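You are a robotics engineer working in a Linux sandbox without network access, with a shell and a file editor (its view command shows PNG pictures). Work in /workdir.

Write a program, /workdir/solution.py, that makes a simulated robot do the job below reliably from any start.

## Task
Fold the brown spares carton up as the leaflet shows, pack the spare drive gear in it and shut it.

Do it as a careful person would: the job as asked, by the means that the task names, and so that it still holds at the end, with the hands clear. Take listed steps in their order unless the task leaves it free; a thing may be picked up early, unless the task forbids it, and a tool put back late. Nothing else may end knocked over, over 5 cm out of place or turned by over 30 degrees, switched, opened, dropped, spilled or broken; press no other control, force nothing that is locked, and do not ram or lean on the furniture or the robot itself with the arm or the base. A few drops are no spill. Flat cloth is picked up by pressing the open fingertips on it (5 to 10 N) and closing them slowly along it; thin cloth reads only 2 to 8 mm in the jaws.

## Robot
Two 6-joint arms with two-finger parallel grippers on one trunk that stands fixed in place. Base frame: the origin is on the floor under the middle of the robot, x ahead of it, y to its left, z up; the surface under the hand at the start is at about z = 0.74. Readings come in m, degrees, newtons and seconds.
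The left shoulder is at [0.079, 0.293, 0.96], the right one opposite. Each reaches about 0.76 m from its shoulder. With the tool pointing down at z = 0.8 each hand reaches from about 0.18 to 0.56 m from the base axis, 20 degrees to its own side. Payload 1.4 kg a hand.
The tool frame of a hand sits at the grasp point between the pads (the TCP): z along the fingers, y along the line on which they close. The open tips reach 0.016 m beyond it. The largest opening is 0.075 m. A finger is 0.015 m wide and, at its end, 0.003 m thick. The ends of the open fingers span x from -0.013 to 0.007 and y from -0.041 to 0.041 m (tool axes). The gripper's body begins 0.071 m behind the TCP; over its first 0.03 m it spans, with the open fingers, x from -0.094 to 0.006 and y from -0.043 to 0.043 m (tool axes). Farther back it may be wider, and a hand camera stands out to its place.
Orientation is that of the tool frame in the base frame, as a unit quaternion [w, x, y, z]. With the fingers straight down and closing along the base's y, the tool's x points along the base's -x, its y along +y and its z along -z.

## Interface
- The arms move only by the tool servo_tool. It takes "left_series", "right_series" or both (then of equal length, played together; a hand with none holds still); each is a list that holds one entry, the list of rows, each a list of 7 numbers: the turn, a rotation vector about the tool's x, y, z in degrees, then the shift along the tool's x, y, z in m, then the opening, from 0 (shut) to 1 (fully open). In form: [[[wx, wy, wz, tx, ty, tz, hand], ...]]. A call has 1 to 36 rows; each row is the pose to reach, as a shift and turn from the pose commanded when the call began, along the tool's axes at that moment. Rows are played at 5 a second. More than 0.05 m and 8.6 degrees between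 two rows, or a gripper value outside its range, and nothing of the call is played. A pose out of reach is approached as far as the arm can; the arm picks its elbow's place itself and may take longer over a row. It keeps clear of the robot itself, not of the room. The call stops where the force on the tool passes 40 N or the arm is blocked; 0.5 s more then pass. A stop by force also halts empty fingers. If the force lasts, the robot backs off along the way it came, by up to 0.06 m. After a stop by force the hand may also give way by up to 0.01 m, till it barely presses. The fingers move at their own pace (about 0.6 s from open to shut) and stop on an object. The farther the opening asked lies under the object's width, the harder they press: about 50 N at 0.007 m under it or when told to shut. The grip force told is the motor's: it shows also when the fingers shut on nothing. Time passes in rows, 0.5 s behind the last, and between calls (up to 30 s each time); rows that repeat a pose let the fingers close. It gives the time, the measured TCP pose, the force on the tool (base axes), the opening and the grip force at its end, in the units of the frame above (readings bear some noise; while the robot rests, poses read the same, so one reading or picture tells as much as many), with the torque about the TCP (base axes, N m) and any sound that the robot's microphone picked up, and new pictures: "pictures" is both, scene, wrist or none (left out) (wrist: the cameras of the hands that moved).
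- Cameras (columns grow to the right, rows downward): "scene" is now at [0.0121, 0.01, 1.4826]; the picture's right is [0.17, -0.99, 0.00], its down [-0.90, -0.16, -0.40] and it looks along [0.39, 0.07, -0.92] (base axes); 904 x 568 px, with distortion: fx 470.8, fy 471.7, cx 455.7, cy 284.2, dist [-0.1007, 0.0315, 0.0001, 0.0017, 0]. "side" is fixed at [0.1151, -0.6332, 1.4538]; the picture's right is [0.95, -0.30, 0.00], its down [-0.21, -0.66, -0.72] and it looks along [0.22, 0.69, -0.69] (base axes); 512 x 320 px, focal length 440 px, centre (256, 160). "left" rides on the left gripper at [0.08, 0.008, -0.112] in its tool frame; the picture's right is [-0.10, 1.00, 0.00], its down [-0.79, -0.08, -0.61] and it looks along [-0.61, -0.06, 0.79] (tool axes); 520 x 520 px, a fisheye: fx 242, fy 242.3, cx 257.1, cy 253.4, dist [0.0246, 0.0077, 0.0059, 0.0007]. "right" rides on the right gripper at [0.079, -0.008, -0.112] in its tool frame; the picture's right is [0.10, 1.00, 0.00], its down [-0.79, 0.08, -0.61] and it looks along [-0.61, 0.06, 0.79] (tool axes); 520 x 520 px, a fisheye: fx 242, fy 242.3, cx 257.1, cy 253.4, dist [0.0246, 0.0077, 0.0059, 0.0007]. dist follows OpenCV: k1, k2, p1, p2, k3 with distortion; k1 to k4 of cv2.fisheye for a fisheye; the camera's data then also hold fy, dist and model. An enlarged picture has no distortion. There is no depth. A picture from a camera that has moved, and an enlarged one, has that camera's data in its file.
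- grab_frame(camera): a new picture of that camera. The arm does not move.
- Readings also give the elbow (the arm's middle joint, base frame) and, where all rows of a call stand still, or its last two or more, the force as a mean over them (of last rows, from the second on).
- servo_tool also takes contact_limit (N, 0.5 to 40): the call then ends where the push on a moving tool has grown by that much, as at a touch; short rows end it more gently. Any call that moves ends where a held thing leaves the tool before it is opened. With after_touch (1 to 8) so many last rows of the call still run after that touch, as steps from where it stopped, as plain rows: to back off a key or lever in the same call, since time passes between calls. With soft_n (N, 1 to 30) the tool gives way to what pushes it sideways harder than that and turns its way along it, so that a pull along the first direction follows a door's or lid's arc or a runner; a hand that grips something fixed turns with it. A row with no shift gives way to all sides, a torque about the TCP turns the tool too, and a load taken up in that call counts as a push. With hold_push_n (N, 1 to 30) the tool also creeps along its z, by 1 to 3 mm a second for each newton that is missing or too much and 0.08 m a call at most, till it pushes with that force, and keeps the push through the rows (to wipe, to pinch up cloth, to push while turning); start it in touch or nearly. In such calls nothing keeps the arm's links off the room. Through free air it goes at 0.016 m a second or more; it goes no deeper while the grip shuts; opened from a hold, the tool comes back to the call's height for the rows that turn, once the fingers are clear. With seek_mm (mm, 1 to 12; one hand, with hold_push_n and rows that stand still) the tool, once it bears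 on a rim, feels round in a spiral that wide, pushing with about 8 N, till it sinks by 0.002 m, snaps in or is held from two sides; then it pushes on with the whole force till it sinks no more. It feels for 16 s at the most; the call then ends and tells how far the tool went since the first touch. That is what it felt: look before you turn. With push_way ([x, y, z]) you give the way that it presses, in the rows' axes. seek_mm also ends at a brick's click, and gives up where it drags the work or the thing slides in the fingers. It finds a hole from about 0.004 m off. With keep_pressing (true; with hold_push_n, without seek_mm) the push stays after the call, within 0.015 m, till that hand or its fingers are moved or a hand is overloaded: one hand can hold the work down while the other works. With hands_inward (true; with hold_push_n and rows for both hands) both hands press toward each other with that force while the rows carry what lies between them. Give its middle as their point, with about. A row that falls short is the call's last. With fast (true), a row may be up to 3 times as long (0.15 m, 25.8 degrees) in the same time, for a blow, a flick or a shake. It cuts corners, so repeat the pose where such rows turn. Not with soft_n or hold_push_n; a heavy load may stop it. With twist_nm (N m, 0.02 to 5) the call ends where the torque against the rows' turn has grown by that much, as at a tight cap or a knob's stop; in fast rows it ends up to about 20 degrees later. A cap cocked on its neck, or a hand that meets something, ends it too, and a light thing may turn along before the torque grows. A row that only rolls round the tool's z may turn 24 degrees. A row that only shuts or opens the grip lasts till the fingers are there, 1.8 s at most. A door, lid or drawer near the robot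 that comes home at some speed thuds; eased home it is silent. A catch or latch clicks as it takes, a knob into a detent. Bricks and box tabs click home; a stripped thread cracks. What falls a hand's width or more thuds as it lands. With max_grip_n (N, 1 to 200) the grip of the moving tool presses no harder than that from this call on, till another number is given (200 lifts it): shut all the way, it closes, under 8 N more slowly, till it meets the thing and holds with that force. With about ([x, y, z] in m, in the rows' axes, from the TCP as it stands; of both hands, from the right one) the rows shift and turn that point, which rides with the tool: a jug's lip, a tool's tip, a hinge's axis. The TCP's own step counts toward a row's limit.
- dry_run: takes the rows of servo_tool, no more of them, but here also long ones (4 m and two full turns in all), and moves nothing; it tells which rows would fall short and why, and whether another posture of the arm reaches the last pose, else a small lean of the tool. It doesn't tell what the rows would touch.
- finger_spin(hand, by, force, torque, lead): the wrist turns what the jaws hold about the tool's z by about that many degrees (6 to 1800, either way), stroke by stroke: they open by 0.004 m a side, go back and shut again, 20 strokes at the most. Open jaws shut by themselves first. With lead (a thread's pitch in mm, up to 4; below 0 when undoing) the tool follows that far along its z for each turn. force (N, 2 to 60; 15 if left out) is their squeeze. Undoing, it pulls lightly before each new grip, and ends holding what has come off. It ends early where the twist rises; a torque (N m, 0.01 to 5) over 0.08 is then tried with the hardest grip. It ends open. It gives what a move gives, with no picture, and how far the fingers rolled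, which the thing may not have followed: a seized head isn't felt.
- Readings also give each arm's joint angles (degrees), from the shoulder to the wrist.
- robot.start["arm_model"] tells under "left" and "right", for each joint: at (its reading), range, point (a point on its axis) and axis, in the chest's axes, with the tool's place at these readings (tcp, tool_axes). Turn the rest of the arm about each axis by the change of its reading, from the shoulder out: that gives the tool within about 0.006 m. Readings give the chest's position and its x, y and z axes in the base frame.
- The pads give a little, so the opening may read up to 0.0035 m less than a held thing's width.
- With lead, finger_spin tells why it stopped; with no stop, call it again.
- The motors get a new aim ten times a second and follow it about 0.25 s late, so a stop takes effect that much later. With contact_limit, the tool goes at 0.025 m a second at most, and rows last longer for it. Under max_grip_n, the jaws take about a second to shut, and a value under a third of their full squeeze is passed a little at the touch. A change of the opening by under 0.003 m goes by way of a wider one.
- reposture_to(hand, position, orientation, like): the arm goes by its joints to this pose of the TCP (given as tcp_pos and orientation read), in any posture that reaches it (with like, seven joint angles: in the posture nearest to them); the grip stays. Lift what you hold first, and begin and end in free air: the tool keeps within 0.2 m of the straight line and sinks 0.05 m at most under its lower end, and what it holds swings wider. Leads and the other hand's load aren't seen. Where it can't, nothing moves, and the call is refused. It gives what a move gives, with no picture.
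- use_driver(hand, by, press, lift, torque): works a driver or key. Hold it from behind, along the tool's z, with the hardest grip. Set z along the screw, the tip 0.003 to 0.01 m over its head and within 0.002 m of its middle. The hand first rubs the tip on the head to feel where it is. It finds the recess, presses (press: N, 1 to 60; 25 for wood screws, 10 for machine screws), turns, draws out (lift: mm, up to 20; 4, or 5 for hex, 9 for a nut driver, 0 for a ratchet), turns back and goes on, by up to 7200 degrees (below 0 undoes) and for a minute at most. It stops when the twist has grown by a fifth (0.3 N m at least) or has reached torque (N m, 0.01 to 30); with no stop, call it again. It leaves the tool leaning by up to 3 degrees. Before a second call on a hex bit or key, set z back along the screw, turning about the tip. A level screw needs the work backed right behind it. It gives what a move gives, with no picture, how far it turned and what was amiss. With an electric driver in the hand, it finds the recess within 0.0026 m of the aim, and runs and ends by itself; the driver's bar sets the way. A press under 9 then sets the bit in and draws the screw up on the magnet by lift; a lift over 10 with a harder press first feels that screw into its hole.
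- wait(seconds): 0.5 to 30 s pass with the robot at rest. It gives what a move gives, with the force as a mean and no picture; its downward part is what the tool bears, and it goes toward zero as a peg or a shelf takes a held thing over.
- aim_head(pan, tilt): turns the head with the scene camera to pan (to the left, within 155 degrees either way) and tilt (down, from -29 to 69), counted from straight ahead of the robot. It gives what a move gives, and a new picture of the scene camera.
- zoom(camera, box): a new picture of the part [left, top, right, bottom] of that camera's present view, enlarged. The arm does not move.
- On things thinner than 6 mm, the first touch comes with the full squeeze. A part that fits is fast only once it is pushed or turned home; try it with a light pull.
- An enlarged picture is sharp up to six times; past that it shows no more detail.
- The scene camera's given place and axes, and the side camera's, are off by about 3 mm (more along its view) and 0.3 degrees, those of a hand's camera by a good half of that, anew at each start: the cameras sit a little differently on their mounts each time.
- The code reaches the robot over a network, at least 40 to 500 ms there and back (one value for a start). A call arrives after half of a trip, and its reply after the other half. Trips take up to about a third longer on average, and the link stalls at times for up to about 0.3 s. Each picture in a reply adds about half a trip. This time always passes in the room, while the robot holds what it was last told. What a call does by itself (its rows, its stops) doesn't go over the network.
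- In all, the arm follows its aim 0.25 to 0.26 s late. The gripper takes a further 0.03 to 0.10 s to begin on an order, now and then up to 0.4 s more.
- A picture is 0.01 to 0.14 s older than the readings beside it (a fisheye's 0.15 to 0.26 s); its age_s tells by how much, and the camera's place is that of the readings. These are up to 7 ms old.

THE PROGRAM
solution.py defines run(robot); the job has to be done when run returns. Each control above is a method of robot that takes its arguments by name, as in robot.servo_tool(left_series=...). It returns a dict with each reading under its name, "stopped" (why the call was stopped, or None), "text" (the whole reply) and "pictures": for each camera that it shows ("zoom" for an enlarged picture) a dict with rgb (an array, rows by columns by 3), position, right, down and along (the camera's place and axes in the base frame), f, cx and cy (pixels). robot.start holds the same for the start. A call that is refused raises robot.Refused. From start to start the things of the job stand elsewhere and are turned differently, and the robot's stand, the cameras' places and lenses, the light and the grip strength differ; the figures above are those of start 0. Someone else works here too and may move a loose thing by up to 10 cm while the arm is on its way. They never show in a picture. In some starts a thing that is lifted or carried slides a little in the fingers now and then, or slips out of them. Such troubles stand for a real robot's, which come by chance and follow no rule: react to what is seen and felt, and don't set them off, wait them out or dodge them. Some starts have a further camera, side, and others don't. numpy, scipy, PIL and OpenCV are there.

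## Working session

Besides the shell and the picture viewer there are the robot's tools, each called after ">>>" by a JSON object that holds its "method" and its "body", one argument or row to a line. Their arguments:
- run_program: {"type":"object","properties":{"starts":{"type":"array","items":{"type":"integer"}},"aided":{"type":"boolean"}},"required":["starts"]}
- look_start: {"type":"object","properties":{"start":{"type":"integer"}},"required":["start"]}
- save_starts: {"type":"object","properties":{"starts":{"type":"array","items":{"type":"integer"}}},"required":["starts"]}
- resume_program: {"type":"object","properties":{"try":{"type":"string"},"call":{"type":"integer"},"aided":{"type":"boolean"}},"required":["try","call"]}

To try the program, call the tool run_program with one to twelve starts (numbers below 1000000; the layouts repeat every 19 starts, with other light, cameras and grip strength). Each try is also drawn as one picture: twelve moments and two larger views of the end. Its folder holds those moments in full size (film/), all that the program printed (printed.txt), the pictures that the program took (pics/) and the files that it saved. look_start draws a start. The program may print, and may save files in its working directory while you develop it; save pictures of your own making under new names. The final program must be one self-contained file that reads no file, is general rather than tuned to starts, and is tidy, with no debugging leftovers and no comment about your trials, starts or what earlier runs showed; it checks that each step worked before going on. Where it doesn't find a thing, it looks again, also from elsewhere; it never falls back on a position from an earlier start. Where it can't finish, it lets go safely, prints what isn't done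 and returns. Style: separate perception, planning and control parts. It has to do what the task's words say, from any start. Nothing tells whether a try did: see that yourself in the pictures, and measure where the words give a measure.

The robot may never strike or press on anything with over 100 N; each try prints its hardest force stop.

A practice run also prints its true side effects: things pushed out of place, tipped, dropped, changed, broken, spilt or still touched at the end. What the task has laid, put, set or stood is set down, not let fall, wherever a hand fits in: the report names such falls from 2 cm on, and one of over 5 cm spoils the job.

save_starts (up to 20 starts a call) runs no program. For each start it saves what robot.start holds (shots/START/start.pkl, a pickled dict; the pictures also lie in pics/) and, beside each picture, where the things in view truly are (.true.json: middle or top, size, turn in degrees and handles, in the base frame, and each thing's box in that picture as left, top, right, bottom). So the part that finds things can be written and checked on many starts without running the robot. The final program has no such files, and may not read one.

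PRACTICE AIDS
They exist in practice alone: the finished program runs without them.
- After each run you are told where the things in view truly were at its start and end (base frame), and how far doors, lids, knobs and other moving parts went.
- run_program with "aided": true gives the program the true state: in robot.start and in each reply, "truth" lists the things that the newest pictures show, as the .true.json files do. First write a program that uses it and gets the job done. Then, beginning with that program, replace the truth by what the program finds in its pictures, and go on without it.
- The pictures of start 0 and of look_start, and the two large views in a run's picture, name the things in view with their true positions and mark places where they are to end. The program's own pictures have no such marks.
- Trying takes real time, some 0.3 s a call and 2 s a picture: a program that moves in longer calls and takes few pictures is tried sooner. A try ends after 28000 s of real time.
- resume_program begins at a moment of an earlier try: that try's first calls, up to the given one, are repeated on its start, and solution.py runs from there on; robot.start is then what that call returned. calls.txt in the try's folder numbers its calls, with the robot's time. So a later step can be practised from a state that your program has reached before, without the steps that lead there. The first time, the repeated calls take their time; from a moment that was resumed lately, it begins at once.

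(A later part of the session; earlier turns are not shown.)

```bash
cd /workdir; ls; wc -l src/*; cat build.sh; cat src/a_geometry.py src/b_perception.py
```

```text
build.sh
dev
geo.py
mont.py
ov.py
pics
prof.py
runs
shots
solution.py
src
start0
state
top.py
  176 src/a_geometry.py
  238 src/b_perception.py
  329 src/c_control.py
  324 src/d_planning.py
  339 src/e_job.py
   69 src/z_harness.py
    1 src/zz_exp.py
 1476 total
#!/bin/sh
cd /workdir; cat src/a_geometry.py src/b_perception.py src/c_control.py src/d_planning.py src/e_job.py src/z_harness.py src/zz_exp.py > solution.py; python -c "exec(open('solution.py').read())"
"""Fold a mailer carton up from its flat blank, pack a gear in it and shut it.

Lengths are in mm, angles in degrees, forces in N; poses are 4 x 4 matrices.
The carton's own axes: origin under the middle of its floor, y towards the lid,
x across, z up.  The parts: geometry, perception, control, planning, the job.
"""
from collections import namedtuple

import cv2
import numpy as np
from scipy.optimize import least_squares
from scipy.spatial.transform import Rotation

# ================================================================== geometry

X, Y, Z = np.eye(3)
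TABLE = 740.0
CARD = 3.0
OPEN = 75.0


class Trouble(Exception):
    """A step of the job could not be done."""


class Slipped(Trouble):
    """What the fingers held has left them."""


def unit(vector):
    return vector / np.linalg.norm(vector, axis=-1, keepdims=True)


def cos_sin(angle):
    return np.cos(np.radians(angle)), np.sin(np.radians(angle))


def wrapped(angle):
    return (angle + 180) % 360 - 180


def rotation(vector):
    return cv2.Rodrigues(np.radians(np.asarray(vector, float)))[0]


def rotation_vector(matrix):
    return Rotation.from_matrix(matrix).as_rotvec(degrees=True)


def pose_of(axes=np.eye(3), place=(0, 0, 0)):
    pose = np.eye(4)
    pose[:3, :3], pose[:3, 3] = axes, place
    return pose


def turn_about(point, vector, shift=0.0):
    axes = rotation(vector)
    return pose_of(axes, point - axes @ point + shift)


def carried(pose, points):
    return np.asarray(points, float) @ pose[:3, :3].T + pose[:3, 3]


def difference(pose, base):
    """The shift and turn, in base axes, that lead from base to pose."""
    return np.r_[pose[:3, 3] - base[:3, 3], rotation_vector(pose[:3, :3] @ base[:3, :3].T)]


def nudged(pose, step):
    return pose_of(rotation(step[3:]) @ pose[:3, :3], pose[:3, 3] + step[:3])


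Panel = namedtuple('Panel', 'parent way crease outline')


def design_panels():
    """The blank: each panel's parent, the way it extends from it, its crease and outline."""
    def both_halves(half):
        return half + [(-x, y) for x, y in reversed(half)]

    panels = {
        'floor': (None, Y, 0, both_halves([(76.5, -61.5), (76.5, 61.5)])),
        'front wall': ('floor', -Y, 61.5, both_halves([(77.5, -116.6), (77.5, -61.5)])),
        'wall top': ('front wall', -Y, 116.6, both_halves([(73.5, -123.4), (73.5, -116.6)])),
        'inner wall': ('wall top', -Y, 123.4, both_halves([(70.5, -175.5), (73.5, -123.4)])),
        'back wall': ('floor', Y, 61.5, both_halves([(76.5, 61.5), (76.5, 116.6)])),
        'lid': ('back wall', Y, 116.6, both_halves([(72.3, 116.6), (72.3, 229.6)])),
        'flap': ('lid', Y, 229.6, both_halves([(67.5, 229.6), (56.5, 275.3)])),
    }
    side = [(76.5, -58.2), (131.5, -58.2), (131.5, 58.2), (76.5, 58.2)]
    ear = [(79, 58.2), (130, 58.2), (130, 97.5), (120, 117.3), (79, 117.3)]
    wing = [(72, 122.5), (81, 124), (91, 130), (100, 140.5), (109, 154.5), (119, 173),
            (119, 203.5), (72, 222)]
    for s in (1, -1):
        panels['side', s] = ('floor', s * X, 76.5, np.multiply(side, (s, 1)))
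        panels['front ear', s] = (('side', s), -Y, 58.2, np.multiply(ear, (s, -1)))
        panels['back ear', s] = (('side', s), Y, 58.2, np.multiply(ear, (s, 1)))
        panels['wing', s] = ('lid', s * X, 72.0, np.multiply(wing, (s, 1)))
    for name, (parent, way, crease, outline) in panels.items():
        outline = np.array(outline, float)
        if cv2.contourArea(outline.astype('f'), oriented=True) < 0:
            outline = outline[::-1]
        panels[name] = Panel(parent, way, crease, outline)
    return panels


PANELS = design_panels()


def lineage(name):
    return [] if name == 'floor' else lineage(PANELS[name].parent) + [name]


def sides_of(outline):
    """Start, direction, length and outward normal of each side of an outline."""
    run = np.roll(outline, -1, 0) - outline
    way = unit(run)
    return outline, way, np.linalg.norm(run, axis=1), way[:, ::-1] * (1, -1)


def within(outline, points, margin=0.0):
    start, _, _, normal = sides_of(outline)
    return (points[..., :2] @ normal.T - (start * normal).sum(1)).max(-1) < margin


def cut_edge(name, spacing=4.0):
    """Points along the cut edges of a panel, with their outward normals."""
    points, normals = [], []
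    for start, way, length, normal in zip(*sides_of(PANELS[name].outline)):
        count = max(1, round((length - 2) / spacing))
        points += [start + way * (1 + (length - 2) * (i + .5) / count) for i in range(count)]
        normals += [normal] * count
    points, normals = np.array(points), np.array(normals)
    keep = np.ones(len(points), bool)
    for other, panel in PANELS.items():
        if panel.parent == name or other == PANELS[name].parent:
            keep &= ~within(panel.outline, points, 1.5)
    if name == 'inner wall':
        tab = (normals[:, 1] < -.9) & (np.abs(np.abs(points[:, 0]) - 41.5) < 16.5)
        points[tab, 1] -= 2.8
    return np.c_[points, 0 * keep][keep], np.c_[normals, 0 * keep][keep]


CUT_EDGES = {name: cut_edge(name) for name in PANELS}


class Carton:
    """Where the carton lies (x, y, yaw) and how far each crease is folded."""

    def __init__(self, place, folds=None):
        self.place = np.array(place, float)
        self.folds = dict(folds or dict.fromkeys(PANELS, 0.0))

    def copy(self):
        return Carton(self.place, self.folds)

    @property
    def pose(self):
        return pose_of(rotation(Z * self.place[2]), (*self.place[:2], TABLE))

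    def panel_poses(self, base=None):
        """For each panel, the pose that takes its points from the flat blank to where they are."""
        poses = {None: self.pose if base is None else base}
        for name, panel in PANELS.items():
            point, axis = self.crease(name)
            poses[name] = poses[panel.parent] @ turn_about(point, axis * self.folds[name])
        del poses[None]
        return poses

    @staticmethod
    def crease(name):
        panel = PANELS[name]
        return panel.way * panel.crease + Z * CARD / 2, np.cross(panel.way, Z)


# ================================================================ perception

def sampled(image, pixels):
    pixels = np.asarray(pixels, 'f')
    return cv2.remap(image, pixels[..., 0], pixels[..., 1], cv2.INTER_LINEAR)


def camera_pose(picture):
    axes = np.array([picture['right'], picture['down'], picture['along']]).T
    return pose_of(Rotation.from_matrix(axes).as_matrix(), np.multiply(picture['position'], 1e3))


class View:
    """A picture with its lens, the camera's pose and the point that pose is corrected about."""

    def __init__(self, picture, pose, pivot, doubt):
        self.pose, self.pivot, self.doubt = pose, pivot, np.repeat(doubt, 3).astype(float)
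        self.focal = np.array([picture['f'], picture.get('fy', picture['f'])])
        self.middle = np.array([picture['cx'], picture['cy']]) - .5
        self.lens = picture.get('dist')
        rgb = picture['rgb'].astype('f') + 4
        self.red = np.ascontiguousarray(rgb[..., 0])
        soft = cv2.GaussianBlur(rgb, (0, 0), .6)
        self.light = np.ascontiguousarray(soft[..., 0])
        self.warmth = np.log(soft[..., 0] / soft[..., 2])
        warm = (self.warmth > .25) & (self.light > 70)
        card_warmth = np.median(self.warmth[warm]) if warm.sum() > 500 else .45
        self.card_light = np.median(self.light[warm]) if warm.sum() > 500 else 170.0
        self.warmth += .45 - card_warmth
        self.card = ((self.warmth > .2) & (self.light > .25 * self.card_light)).astype('f')
        self.table = ((self.warmth < -.04) & (self.light > .32 * self.card_light)).astype('f')

    def project(self, points):
        local = (points - self.pose[:3, 3]) @ self.pose[:3, :3]
        across, ahead, k = local[..., :2], local[..., 2:], self.lens
        if k is not None and len(k) == 4:
            radius = np.linalg.norm(across, axis=-1, keepdims=True) + 1e-9
            angle = np.arctan2(radius, ahead)
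            flat = across / radius * angle * np.polyval([*k[::-1], 1], angle ** 2)
        else:
            flat = across / np.maximum(ahead, 1)
            if k is not None:
                square = np.minimum((flat ** 2).sum(-1, keepdims=True), 3)
                skew = np.array([k[3], k[2]])
                flat = flat * (np.polyval([k[4], k[1], k[0], 1], square)
                               + 2 * (flat @ skew)[..., None]) + square * skew
        return flat * self.focal + self.middle

    def correct(self, step):
        self.pose = turn_about(self.pivot, step[3:], step[:3]) @ self.pose
        self.pivot = self.pivot + step[:3]


def first_hits(poses, eye, targets, skip):
    """How far along the way from the eye to each target (1 is there) card is first met."""
    nearest = np.full(len(targets), np.inf)
    for name, pose in poses.items():
        back = np.linalg.inv(pose)
        start, end = carried(back, eye), carried(back, targets)
        for face in (0, CARD):
            share = (face - start[2]) / (end[:, 2] - start[2] + 1e-9)
            hit = within(PANELS[name].outline, start + (end - start) * share[:, None])
            nearest = np.where(hit & (share > 0) & ~skip[name], np.minimum(nearest, share), nearest)
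    return nearest


Edges = namedtuple('Edges', 'owner points pixels normals slope band on_card')


def visible_edges(carton, view, names=tuple(PANELS)):
    """The carton's cut edges that this view should show, and how each appears in it."""
    poses, eye = carton.panel_poses(), view.pose[:3, 3]
    owner, points, outward, depth = [], [], [], []
    for name in names:
        pose, (edge, normals) = poses[name], CUT_EDGES[name]
        facing = unit(eye - carried(pose, edge)) @ pose[:3, 2]
        front = facing[:, None] > 0
        keep = np.abs(facing) > .12
        owner += [list(PANELS).index(name)] * keep.sum()
        points.append(carried(pose, edge + front * Z * CARD)[keep])
        outward.append(normals[keep] @ pose[:3, :3].T)
        depth.append((np.where(front, -CARD, CARD) * pose[:3, 2])[keep])
    owner = np.array(owner, int)
    points, outward, depth = (np.concatenate(part) for part in (points, outward, depth))
    pixels = view.project(points)
    along = view.project(points + np.cross(outward, depth) / CARD) - pixels
    normals = unit(along[:, ::-1] * (1, -1) + 1e-9)
    slope = np.stack([((view.project(points + axis) - pixels) * normals).sum(1)
                      for axis in (X, Y, Z)], 1)
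    sign = np.sign((slope * outward).sum(1))[:, None]
    normals, slope = normals * sign, slope * sign
    band = np.maximum((slope * depth).sum(1), 0)
    own = {name: owner == i for i, name in enumerate(PANELS)}
    beside = points + depth * (band[:, None] > 0) + 4 * slope / (slope ** 2).sum(1)[:, None]
    distance = np.linalg.norm(points - eye, axis=1)
    behind = (first_hits(poses, eye, beside, own) - 1) * distance
    keep = (first_hits(poses, eye, points - outward, own) > 1 - 1 / distance) & (behind > 8)
    keep &= np.isinf(behind) | (band > 1)
    keep &= ((pixels > 8) & (pixels < np.array(view.red.shape[::-1]) - 8)).all(1)
    return Edges(*(part[keep] for part in
                   (owner, points, pixels, normals, slope, band, np.isfinite(behind))))


def edge_strength(view, edges, offsets):
    """How much each edge, moved outward by these pixels, looks like card ending there."""
    def at(image, extra):
        moved = (offsets + np.reshape(extra, (-1, 1)))[..., None]
        return sampled(image, edges.pixels[:, None] + edges.normals[:, None] * moved)

    inside = (at(view.card, -1.5) + at(view.card, -3)) / 2
    beyond = np.where(edges.on_card[:, None], at(view.card, edges.band + 3),
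                      (at(view.table, edges.band + 2.5) + at(view.table, edges.band + 4)) / 2)
    drop = (at(view.red, -1) - at(view.red, 1)) / (at(view.light, -2.5) + 20)
    return np.where(np.minimum(inside, beyond) > .7, drop, 0)


def edge_offsets(view, edges, reach):
    """How many pixels outward each edge truly lies, and whether it was found."""
    offsets = np.arange(-reach, reach + .1, .5)
    strength = edge_strength(view, edges, offsets)
    best = (strength * np.exp(-.35 * (offsets / reach) ** 2)).argmax(1)
    row, inner = np.arange(len(best)), np.clip(best, 1, len(offsets) - 2)
    before, peak, after = (strength[row, inner + i] for i in (-1, 0, 1))
    fine = np.clip((before - after) / np.minimum(before - 2 * peak + after, -1e-6), -1, 1) / 4
    return offsets[inner] + fine * (before * after > 0), (peak > .08) & (best == inner)


def search_fold(carton, view, name, angles):
    """Set a crease to that of the angles at which the panels on it show best."""
    names = [other for other in PANELS if name in lineage(other)]
    scores = []
    for angle in angles:
        carton.folds[name] = angle
        edges = visible_edges(carton, view, names)
        strength = edge_strength(view, edges, np.arange(-5, 5.1, 1)) if len(edges.owner) else np.zeros((1, 1))
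        scores.append(np.minimum(strength.max(1), .2).sum())
    carton.folds[name] = angles[np.argmax(np.convolve(scores, (.3, 1, .3), 'same'))]


Fit = namedtuple('Fit', 'found expected information')


def fit_carton(carton, views, place_doubt, fold_doubts=None, reach=12):
    """Move the carton, the named creases and the cameras, within their doubts, onto the edges seen."""
    fold_doubts = fold_doubts or {}
    first_view = 3 + len(fold_doubts)
    doubt = np.r_[place_doubt, list(fold_doubts.values()), np.ravel([v.doubt for v in views])] + 1e-4
    moved = np.zeros(len(doubt))
    moves_with = {name: np.array([name in lineage(other) for other in PANELS]) for name in fold_doubts}
    for reach in [reach] + [r for r in (30, 20, 12, 8, 5) if r <= reach] + [3, 3]:
        poses, rows, errors, seen = carton.panel_poses(), [], [], []
        for i, view in enumerate(views):
            edges = visible_edges(carton, view)
            if len(edges.owner) == 0:
                continue
            offsets, found = edge_offsets(view, edges, reach)

            def by_turn(point):
                return np.radians(np.cross(edges.points - point, edges.slope))

            block = np.zeros((len(offsets), len(doubt)))
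            block[:, :2], block[:, 2] = edges.slope[:, :2], by_turn(carton.pose[:3, 3])[:, 2]
            for j, name in enumerate(fold_doubts):
                point, axis = carton.crease(name)
                block[:, 3 + j] = (by_turn(carried(poses[name], point)) @ (poses[name][:3, :3] @ axis)
                                   * moves_with[name][edges.owner])
            block[:, first_view + 6 * i:][:, :6] = -np.c_[edges.slope, by_turn(view.pivot)]
            rows.append(block[found])
            errors.append(offsets[found])
            seen.append(np.c_[edges.owner, found])
        if not rows:
            return Fit(dict.fromkeys(PANELS, 0), dict.fromkeys(PANELS, 0), np.diag(0 * doubt))
        rows, errors, seen = np.concatenate(rows), np.concatenate(errors), np.concatenate(seen)
        step = np.zeros(len(doubt))
        for scale in [reach] + [reach / 4] * 5:
            weight = 1 / (1 + ((errors - rows @ step) / scale) ** 2) / max(1, reach / 5) ** 2
            information = (rows.T * weight) @ rows
            step = np.linalg.solve(information + np.diag(doubt ** -2),
                                   (rows.T * weight) @ errors - moved / doubt ** 2)
        moved += step
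        carton.place += step[:3]
        for j, name in enumerate(fold_doubts):
            carton.folds[name] += step[3 + j]
        for i, view in enumerate(views):
            view.correct(step[first_view + 6 * i:][:6])
    matched = seen[seen[:, 1] > 0, 0][np.abs(errors - rows @ step) < 1.5]
    return Fit({name: int((matched == i).sum()) for i, name in enumerate(PANELS)},
               {name: int((seen[:, 0] == i).sum()) for i, name in enumerate(PANELS)}, information)


def table_grid(step, height=0.0, x=(100, 760), y=(-660, 560)):
    xs, ys = np.meshgrid(np.arange(*x, step), np.arange(*y, step))
    return np.stack([xs, ys, 0 * xs + TABLE + height], -1)


def search_blank(view, step=4.0):
    """The place at which the flat blank best covers the card seen, and the share it covers."""
    grid = table_grid(step, CARD)
    pixels = view.project(grid)
    half = int(310 / step)
    card, table = (np.pad(sampled(mask, pixels), half) for mask in (view.card, view.table))
    best = (-np.inf, None, 0)
    for yaw in range(0, 360, 3):
        shape = np.zeros((2 * half + 1,) * 2, 'f')
        for panel in PANELS.values():
            corners = panel.outline @ rotation(Z * yaw)[:2, :2].T / step + half
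            cv2.fillConvexPoly(shape, np.round(corners).astype(int), 1)
        rim = cv2.dilate(shape, np.ones((9, 9))) - shape
        score = cv2.matchTemplate(card - table, shape - rim, cv2.TM_CCORR)
        row, column = np.unravel_index(score.argmax(), score.shape)
        if score[row, column] > best[0]:
            covered = (card[row:, column:][:len(shape), :len(shape)] * shape).sum() / shape.sum()
            best = (score[row, column], (*grid[row, column, :2], yaw), covered)
    return best[1:]


FINGERTIPS = np.array([(5.4, -39.2, 15.5), (5.4, 39.2, 15.5)])


def camera_shift(view, green):
    """How far a hand's camera sits from its drawn place, by where it sees the open fingertips.

    The view has the camera's drawn pose in the tool's axes; green is the brightest
    that each pixel has been, so that only the fingers are dark in it.
    """
    fine = np.arange(-10, 10, .25)
    pixels = view.project(FINGERTIPS)
    for pixel in pixels:
        patch = sampled(green, pixel + np.stack(np.meshgrid(fine, fine), -1))
        finger, ground = np.percentile(patch[-8:], 15), np.median(patch[:16])
        dark = patch < (finger + ground) / 2
        top = np.argmax(dark.sum(1) >= 6)
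        if ground < 1.3 * finger or not 8 < top < 68:
            return np.zeros(3)
        pixel += fine[np.nonzero(dark[top:top + 8])[1]].mean(), fine[top]
    return least_squares(lambda shift: (view.project(FINGERTIPS - shift) - pixels).ravel(), np.zeros(3)).x
```

```bash
cd /workdir; cat src/c_control.py
```

```text
# =================================================================== control

JOINTS = [0, 1, 3, 4, 5, 6]
STIFFNESS = np.array([250, 330, 330, 20, 14, 10]) * 1e3      # N mm a radian
SINK = .07                                                  # mm a newton, unseen by the motors
USUAL_POSTURE = np.array([0, 15, 115, 50, 90, 0.0])
NO_LOAD = np.zeros(6)
BODY = 172                                                  # a hand stays this far ahead

# Where a hand is to be, how wide it is open, what force and torque it is to put on
# what it touches, and the fewest rows in which it gets there.
Aim = namedtuple('Aim', 'pose width load rows', defaults=(NO_LOAD, 1))


def tool_reading(reading, name):
    w, *vector = reading[name + '_orientation']
    return pose_of(Rotation.from_quat([*vector, w]).as_matrix(),
                   np.multiply(reading[name + '_tcp_pos'], 1e3))


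class Arm:
    """One arm: its kinematics, and how its true pose differs from the one that is read.

    The errors are an offset and a gain for each joint, and a shift of the base.
    """

    DOUBT = np.array([1, 1.5, 1.5, 3, 3, 4] + [.015] * 5 + [.003] + [1.5] * 3)
    SCATTER = np.array([.7] * 3 + [.2] * 3)

    def __init__(self, name, start):
        model = start['arm_model'][name]
        chest = pose_of(np.transpose(start['chest axes']), np.multiply(start['chest position'], 1e3))
        self.name, self.side = name, 1 if name == 'left' else -1
        self.zero, self.limits = np.array(model['at'])[JOINTS], np.array(model['range'])[JOINTS]
        self.points = carried(chest, np.array(model['point'])[JOINTS] * 1e3)
        self.axes = unit(np.array(model['axis'])[JOINTS] @ chest[:3, :3].T)
        axes = Rotation.from_matrix(np.transpose(model['tool_axes'])).as_matrix()
        self.tool = chest @ pose_of(axes, np.multiply(model['tcp'], 1e3))
        self.errors = np.zeros(len(self.DOUBT))
        self.mount = np.linalg.inv(tool_reading(start, name)) @ camera_pose(start['pictures'][name])
        self.drawn_mount, self.brightest = self.mount, start['pictures'][name]['rgb'][..., 1]
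        self.accept(start)

    def chain(self, joints):
        """The tool's pose and its Jacobian (mm and radians for each radian)."""
        pose, points, axes = np.eye(4), [], []
        for point, axis, angle in zip(self.points, self.axes, joints - self.zero):
            points.append(carried(pose, point))
            axes.append(pose[:3, :3] @ axis)
            pose = pose @ turn_about(point, axis * angle)
        pose = pose @ self.tool
        return pose, np.c_[np.cross(axes, pose[:3, 3] - points), axes].T

    def solve(self, pose, joints=None):
        """The joint angles for a pose, near the given ones; None if it is out of reach."""
        if joints is None:
            way = pose[:3, 3] - self.points[0]
            joints = np.r_[self.axes[0, 2] * np.degrees(np.arctan2(way[1], way[0])), USUAL_POSTURE[1:]]
            joints[5] = rotation_vector(self.chain(joints)[0][:3, :3].T @ pose[:3, :3]) @ (
                self.tool[:3, :3].T @ self.axes[5])
        weight = np.array([1, 1, 1, 200, 200, 200])
        for _ in range(40):
            reached, jacobian = self.chain(joints)
            miss = difference(pose, reached)
            miss = np.r_[miss[:3], np.radians(miss[3:])] * weight
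            if np.linalg.norm(miss) < .02:
                return np.r_[joints[:5], wrapped(joints[5])]
            jacobian = jacobian * weight[:, None]
            step = np.degrees(np.linalg.solve(jacobian.T @ jacobian + 10 * np.eye(6), jacobian.T @ miss))
            joints = joints + step * min(1, 20 / np.abs(step).max())
        return None

    def margin(self, joints):
        if joints is None:
            return -np.inf
        return np.minimum(joints - self.limits[:, 0], self.limits[:, 1] - joints).min()

    def bias(self, joints, errors=None):
        errors = self.errors if errors is None else errors
        return errors[:6] + errors[6:12] * (joints - USUAL_POSTURE)

    def true_pose(self, joints, errors=None):
        errors = self.errors if errors is None else errors
        pose = self.chain(joints + self.bias(joints, errors))[0]
        return nudged(pose, np.r_[errors[12:], 0, 0, 0])

    def joints_for(self, aim, near=None):
        """The joint angles to command so that the soft arm truly is at the aim, with its load."""
        joints = self.solve(nudged(aim.pose, np.r_[-self.errors[12:], 0, 0, 0]), near)
        if joints is None:
            return None
        give = np.degrees(self.chain(joints)[1].T @ aim.load / STIFFNESS)
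        return joints - self.bias(joints - self.bias(joints)) + give

    def reaches(self, aim, margin=3):
        return self.margin(self.joints_for(aim)) > margin

    def read(self, reading):
        rough = np.array(reading[self.name + '_joint angles'])[JOINTS]
        exact = self.solve(tool_reading(reading, self.name), rough)
        self.joints = rough if exact is None else exact
        self.width = reading[self.name + '_width'] * 1e3
        self.felt = np.array(reading[self.name + '_force'])

    def accept(self, reading):
        """Take the pose that is read as the one commanded."""
        self.read(reading)
        self.commanded = self.joints
        self.aim = Aim(self.pose, min(self.width, OPEN))

    @property
    def pose(self):
        return self.true_pose(self.joints)

    def correct(self, shift):
        """Take in that the hand truly is this far from where it was thought to be."""
        self.errors[12:] += shift
        self.aim = self.aim._replace(pose=nudged(self.aim.pose, np.r_[shift, 0, 0, 0]))

    def line_to(self, aims, stride, twist):
        """Rows (joints, width) along straight lines through the aims."""
        rows, last, joints = [], self.aim, self.commanded
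        for aim in aims:
            step = difference(aim.pose, last.pose)
            count = int(np.ceil(max(np.linalg.norm(step[:3]) / stride,
                                    np.linalg.norm(step[3:]) / twist, aim.rows) - 1e-6))
            for share in np.arange(1, count + 1) / count:
                between = Aim(nudged(last.pose, step * share), aim.width,
                              last.load + (aim.load - last.load) * share)
                joints = self.joints_for(between, joints)
                if self.margin(joints) < 0:
                    raise Trouble(f'the {self.name} hand cannot reach where it is needed')
                rows.append((joints, aim.width))
            last = aim
        return rows

    def swing_to(self, aim):
        """Rows that take the joints straight to an aim, bowed out where the robot's body is near."""
        goal = self.joints_for(aim)
        if self.margin(goal) < 0:
            raise Trouble(f'the {self.name} hand cannot reach where it is needed')
        path = np.linspace(self.commanded, goal, 9)
        lacks = np.array([BODY + 12 - self.nearest(joints, aim.width) for joints in path])
        lacks -= np.linspace(max(lacks[0], 0), max(lacks[-1], 0), 9)
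        if lacks.max() < 1:
            return [(goal, aim.width)]
        path = [self.solve(nudged(self.chain(joints)[0], np.r_[X * max(lack, 0), 0, 0, 0]), joints)
                for joints, lack in zip(path[1:], lacks[1:])]
        return [(joints, aim.width) for joints in path if joints is not None]

    def nearest(self, joints, width):
        """How near the hand comes to the robot's axis, straight ahead of it."""
        hand = [(x, y * (width / 2 + 26), -57) for x in (-70, 6) for y in (1, -1)]
        hand += [(x, y, -85) for x in (-94, 6) for y in (-43, 43)] + [(95, 0, -115)]
        return carried(self.chain(joints)[0], hand)[:, 0].min()

    def playable(self, rows):
        """The rows as (joints, pose to command, width), split where a step is too long."""
        result, joints, pose = [], self.commanded, self.chain(self.commanded)[0]
        for goal, width in rows:
            count = 1
            while True:
                path = [joints + (goal - joints) * (i + 1) / count for i in range(count)]
                poses = [self.chain(between)[0] for between in path]
                steps = np.array([difference(b, a) for a, b in zip([pose] + poses, poses)])
                excess = max(np.linalg.norm(steps[:, :3], axis=1).max() / 48,
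                             np.linalg.norm(steps[:, 3:], axis=1).max() / 8.3)
                if excess < 1:
                    break
                count = max(count + 1, int(count * excess))
            result += [(q, p, width) for q, p in zip(path, poses)]
            joints, pose = goal, poses[-1]
        return result


class Head:
    """The scene camera and the error of its given pose."""

    DOUBT = np.array([4.0] * 3 + [.35] * 3)
    SCATTER = np.array([.3] * 3 + [.02] * 3)
    mount = np.eye(4)

    def __init__(self):
        self.errors = np.zeros(6)

    def true_pose(self, given, errors=None):
        return nudged(given, self.errors if errors is None else errors)


# What an observer read, where its camera truly was in the carton's axes, how sure
# that is, and which of the carton's resting places it belongs to.
Sighting = namedtuple('Sighting', 'observer reading camera weight epoch')


def calibrate(observers, sightings, places):
    """Find the observers' errors and the carton's places that explain the sightings best."""
    ends = np.cumsum([len(observer.DOUBT) for observer in observers])
    doubt = np.concatenate([observer.DOUBT for observer in observers] + [(20, 20, 5)] * len(places))
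    base = np.r_[np.zeros(ends[-1]), np.ravel(places)]

    def misses(scaled):
        *errors, moved = np.split(base + scaled * doubt, ends)
        result = [scaled]
        for seen in sightings:
            camera = Carton(moved.reshape(-1, 3)[seen.epoch]).pose @ seen.camera
            believed = seen.observer.true_pose(seen.reading, errors[observers.index(seen.observer)])
            result.append(seen.weight @ difference(camera @ np.linalg.inv(seen.observer.mount), believed))
        return np.concatenate(result)

    start = np.r_[np.concatenate([o.errors / o.DOUBT for o in observers]), np.zeros(3 * len(places))]
    best = least_squares(misses, start, loss='soft_l1', f_scale=2.5, max_nfev=7)
    *errors, moved = np.split(base + best.x * doubt, ends)
    for observer, found in zip(observers, errors):
        observer.errors = found
    return list(moved.reshape(-1, 3)), best.fun[len(doubt):].reshape(-1, 6)


class Rig:
    """The two arms and the cameras, moved and read in true coordinates."""

    def __init__(self, robot):
        self.robot, self.reading = robot, robot.start
        self.left, self.right = (Arm(name, robot.start) for name in ('left', 'right'))
        self.arms, self.head = (self.left, self.right), Head()
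        self.scene = robot.start['pictures']['scene']

    def note(self, reading):
        self.reading = reading
        for arm in self.arms:
            arm.read(reading)

    def play(self, rows, aims, settle=0, **options):
        tracks = {arm: arm.playable(track) for arm, track in rows.items()}
        length = max(map(len, tracks.values())) + settle
        tracks = {arm: track + track[-1:] * (length - len(track)) for arm, track in tracks.items()}
        done = 0
        while done < length:
            series = {}
            for arm, track in tracks.items():
                back, series[arm] = np.linalg.inv(arm.chain(arm.commanded)[0]), []
                for _, pose, width in track[done:done + 36]:
                    step = difference(back @ pose, np.eye(4))
                    if np.linalg.norm(step[3:]) > 160:
                        break
                    series[arm].append([*step[3:], *step[:3] / 1e3, np.clip(width / OPEN, 0, 1)])
            count = min(map(len, series.values()))
            done += count
            last_call = {key: value for key, value in options.items() if key != 'pictures' or done == length}
            self.note(self.robot.servo_tool(
                **{arm.name + '_series': [np.array(s[:count]).tolist()] for arm, s in series.items()},
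                **last_call))
            if self.reading['stopped'] or 'short by' in self.reading['text']:
                for arm in tracks:
                    arm.accept(self.reading)
                if 'left the tool' in str(self.reading['stopped']):
                    raise Slipped('a thing slipped out of the fingers')
                raise Trouble('a move was cut short')
            for arm, track in tracks.items():
                arm.commanded = track[done - 1][0]
        for arm, aim in aims.items():
            arm.aim = aim

    def move(self, paths, stride=30, twist=7.5, **options):
        """Take each hand along straight lines through its aims."""
        self.play({arm: arm.line_to(aims, stride, twist) for arm, aims in paths.items()},
                  {arm: aims[-1] for arm, aims in paths.items()}, **options)

    def work(self, arm, aims, **options):
        """Go through the aims one by one, also where card slides out from between the fingers."""
        for aim in aims:
            try:
                self.move({arm: [aim]}, **options)
            except Slipped:
                self.move({arm: [aim]}, **options)
            say('  work', tipinfo(SITE[0], arm))

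    def swing(self, aims, **options):
        """Take each hand to its aim by its joints, through free air."""
        self.play({arm: arm.swing_to(aim) for arm, aim in aims.items()}, aims, **options)

    def feel_for(self, aims):
        """Lower fingertips to aims that lie on a surface, and take its height as they find it."""
        self.move({arm: [raised(aim, 7)] for arm, aim in aims.items()})
        free = {arm: arm.felt[2] for arm in aims}
        seeking = list(aims)
        for depth in (2.5, 5.5, 8.5, 12):
            self.move({arm: [raised(aims[arm], -depth)] for arm in seeking}, stride=6)
            for arm in list(seeking):
                push = arm.felt[2] - free[arm]
                above = lowest_tip(arm.pose, arm.width)[2] - lowest_tip(aims[arm].pose, aims[arm].width)[2]
                if push > 3 and above > 1 - depth:
                    arm.correct(-Z * (above + SINK * push))
                    print('   touch', arm.name, round(above + SINK * push, 1), round(push, 1))
                    seeking.remove(arm)
            if not seeking:
                return free
        raise Trouble('the table is not where it was seen')

    def hand_view(self, arm, doubt=(1.0, .25)):
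        """The picture of a hand's camera that came with the last move."""
        picture = self.reading['pictures'][arm.name]
        return View(picture, arm.pose @ arm.mount, arm.pose[:3, 3], doubt)

    def scene_view(self, picture, doubt=(.5, .05)):
        given = camera_pose(picture)
        pose = self.head.true_pose(given)
        return View(picture, pose, pose[:3, 3], doubt)

    def look(self):
        self.scene = self.robot.grab_frame(camera='scene')['pictures']['scene']
        return self.scene_view(self.scene)

    def look_closely(self, point, span):
        """An enlarged picture of the scene camera, about span wide around a point."""
        view = self.scene_view(self.scene)
        size = np.array(view.red.shape[::-1])
        half = size / size[0] * span / 2 * view.focal[0] / np.linalg.norm(point - view.pose[:3, 3])
        middle = np.clip(view.project(point), half, size - half)
        box = [int(v) for v in np.r_[middle - half, middle + half]]
        return self.scene_view(self.robot.zoom(camera='scene', box=box)['pictures']['zoom'])

    def check_mount(self, arm):
        """Correct the place of a hand's camera with a picture taken with the fingers open."""
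        picture = self.reading['pictures'][arm.name]
        arm.brightest = np.maximum(arm.brightest, picture['rgb'][..., 1])
        shift = camera_shift(View(picture, arm.drawn_mount, None, (0, 0)), arm.brightest.astype('f'))
        arm.mount = nudged(arm.drawn_mount, np.r_[shift, 0, 0, 0])
```

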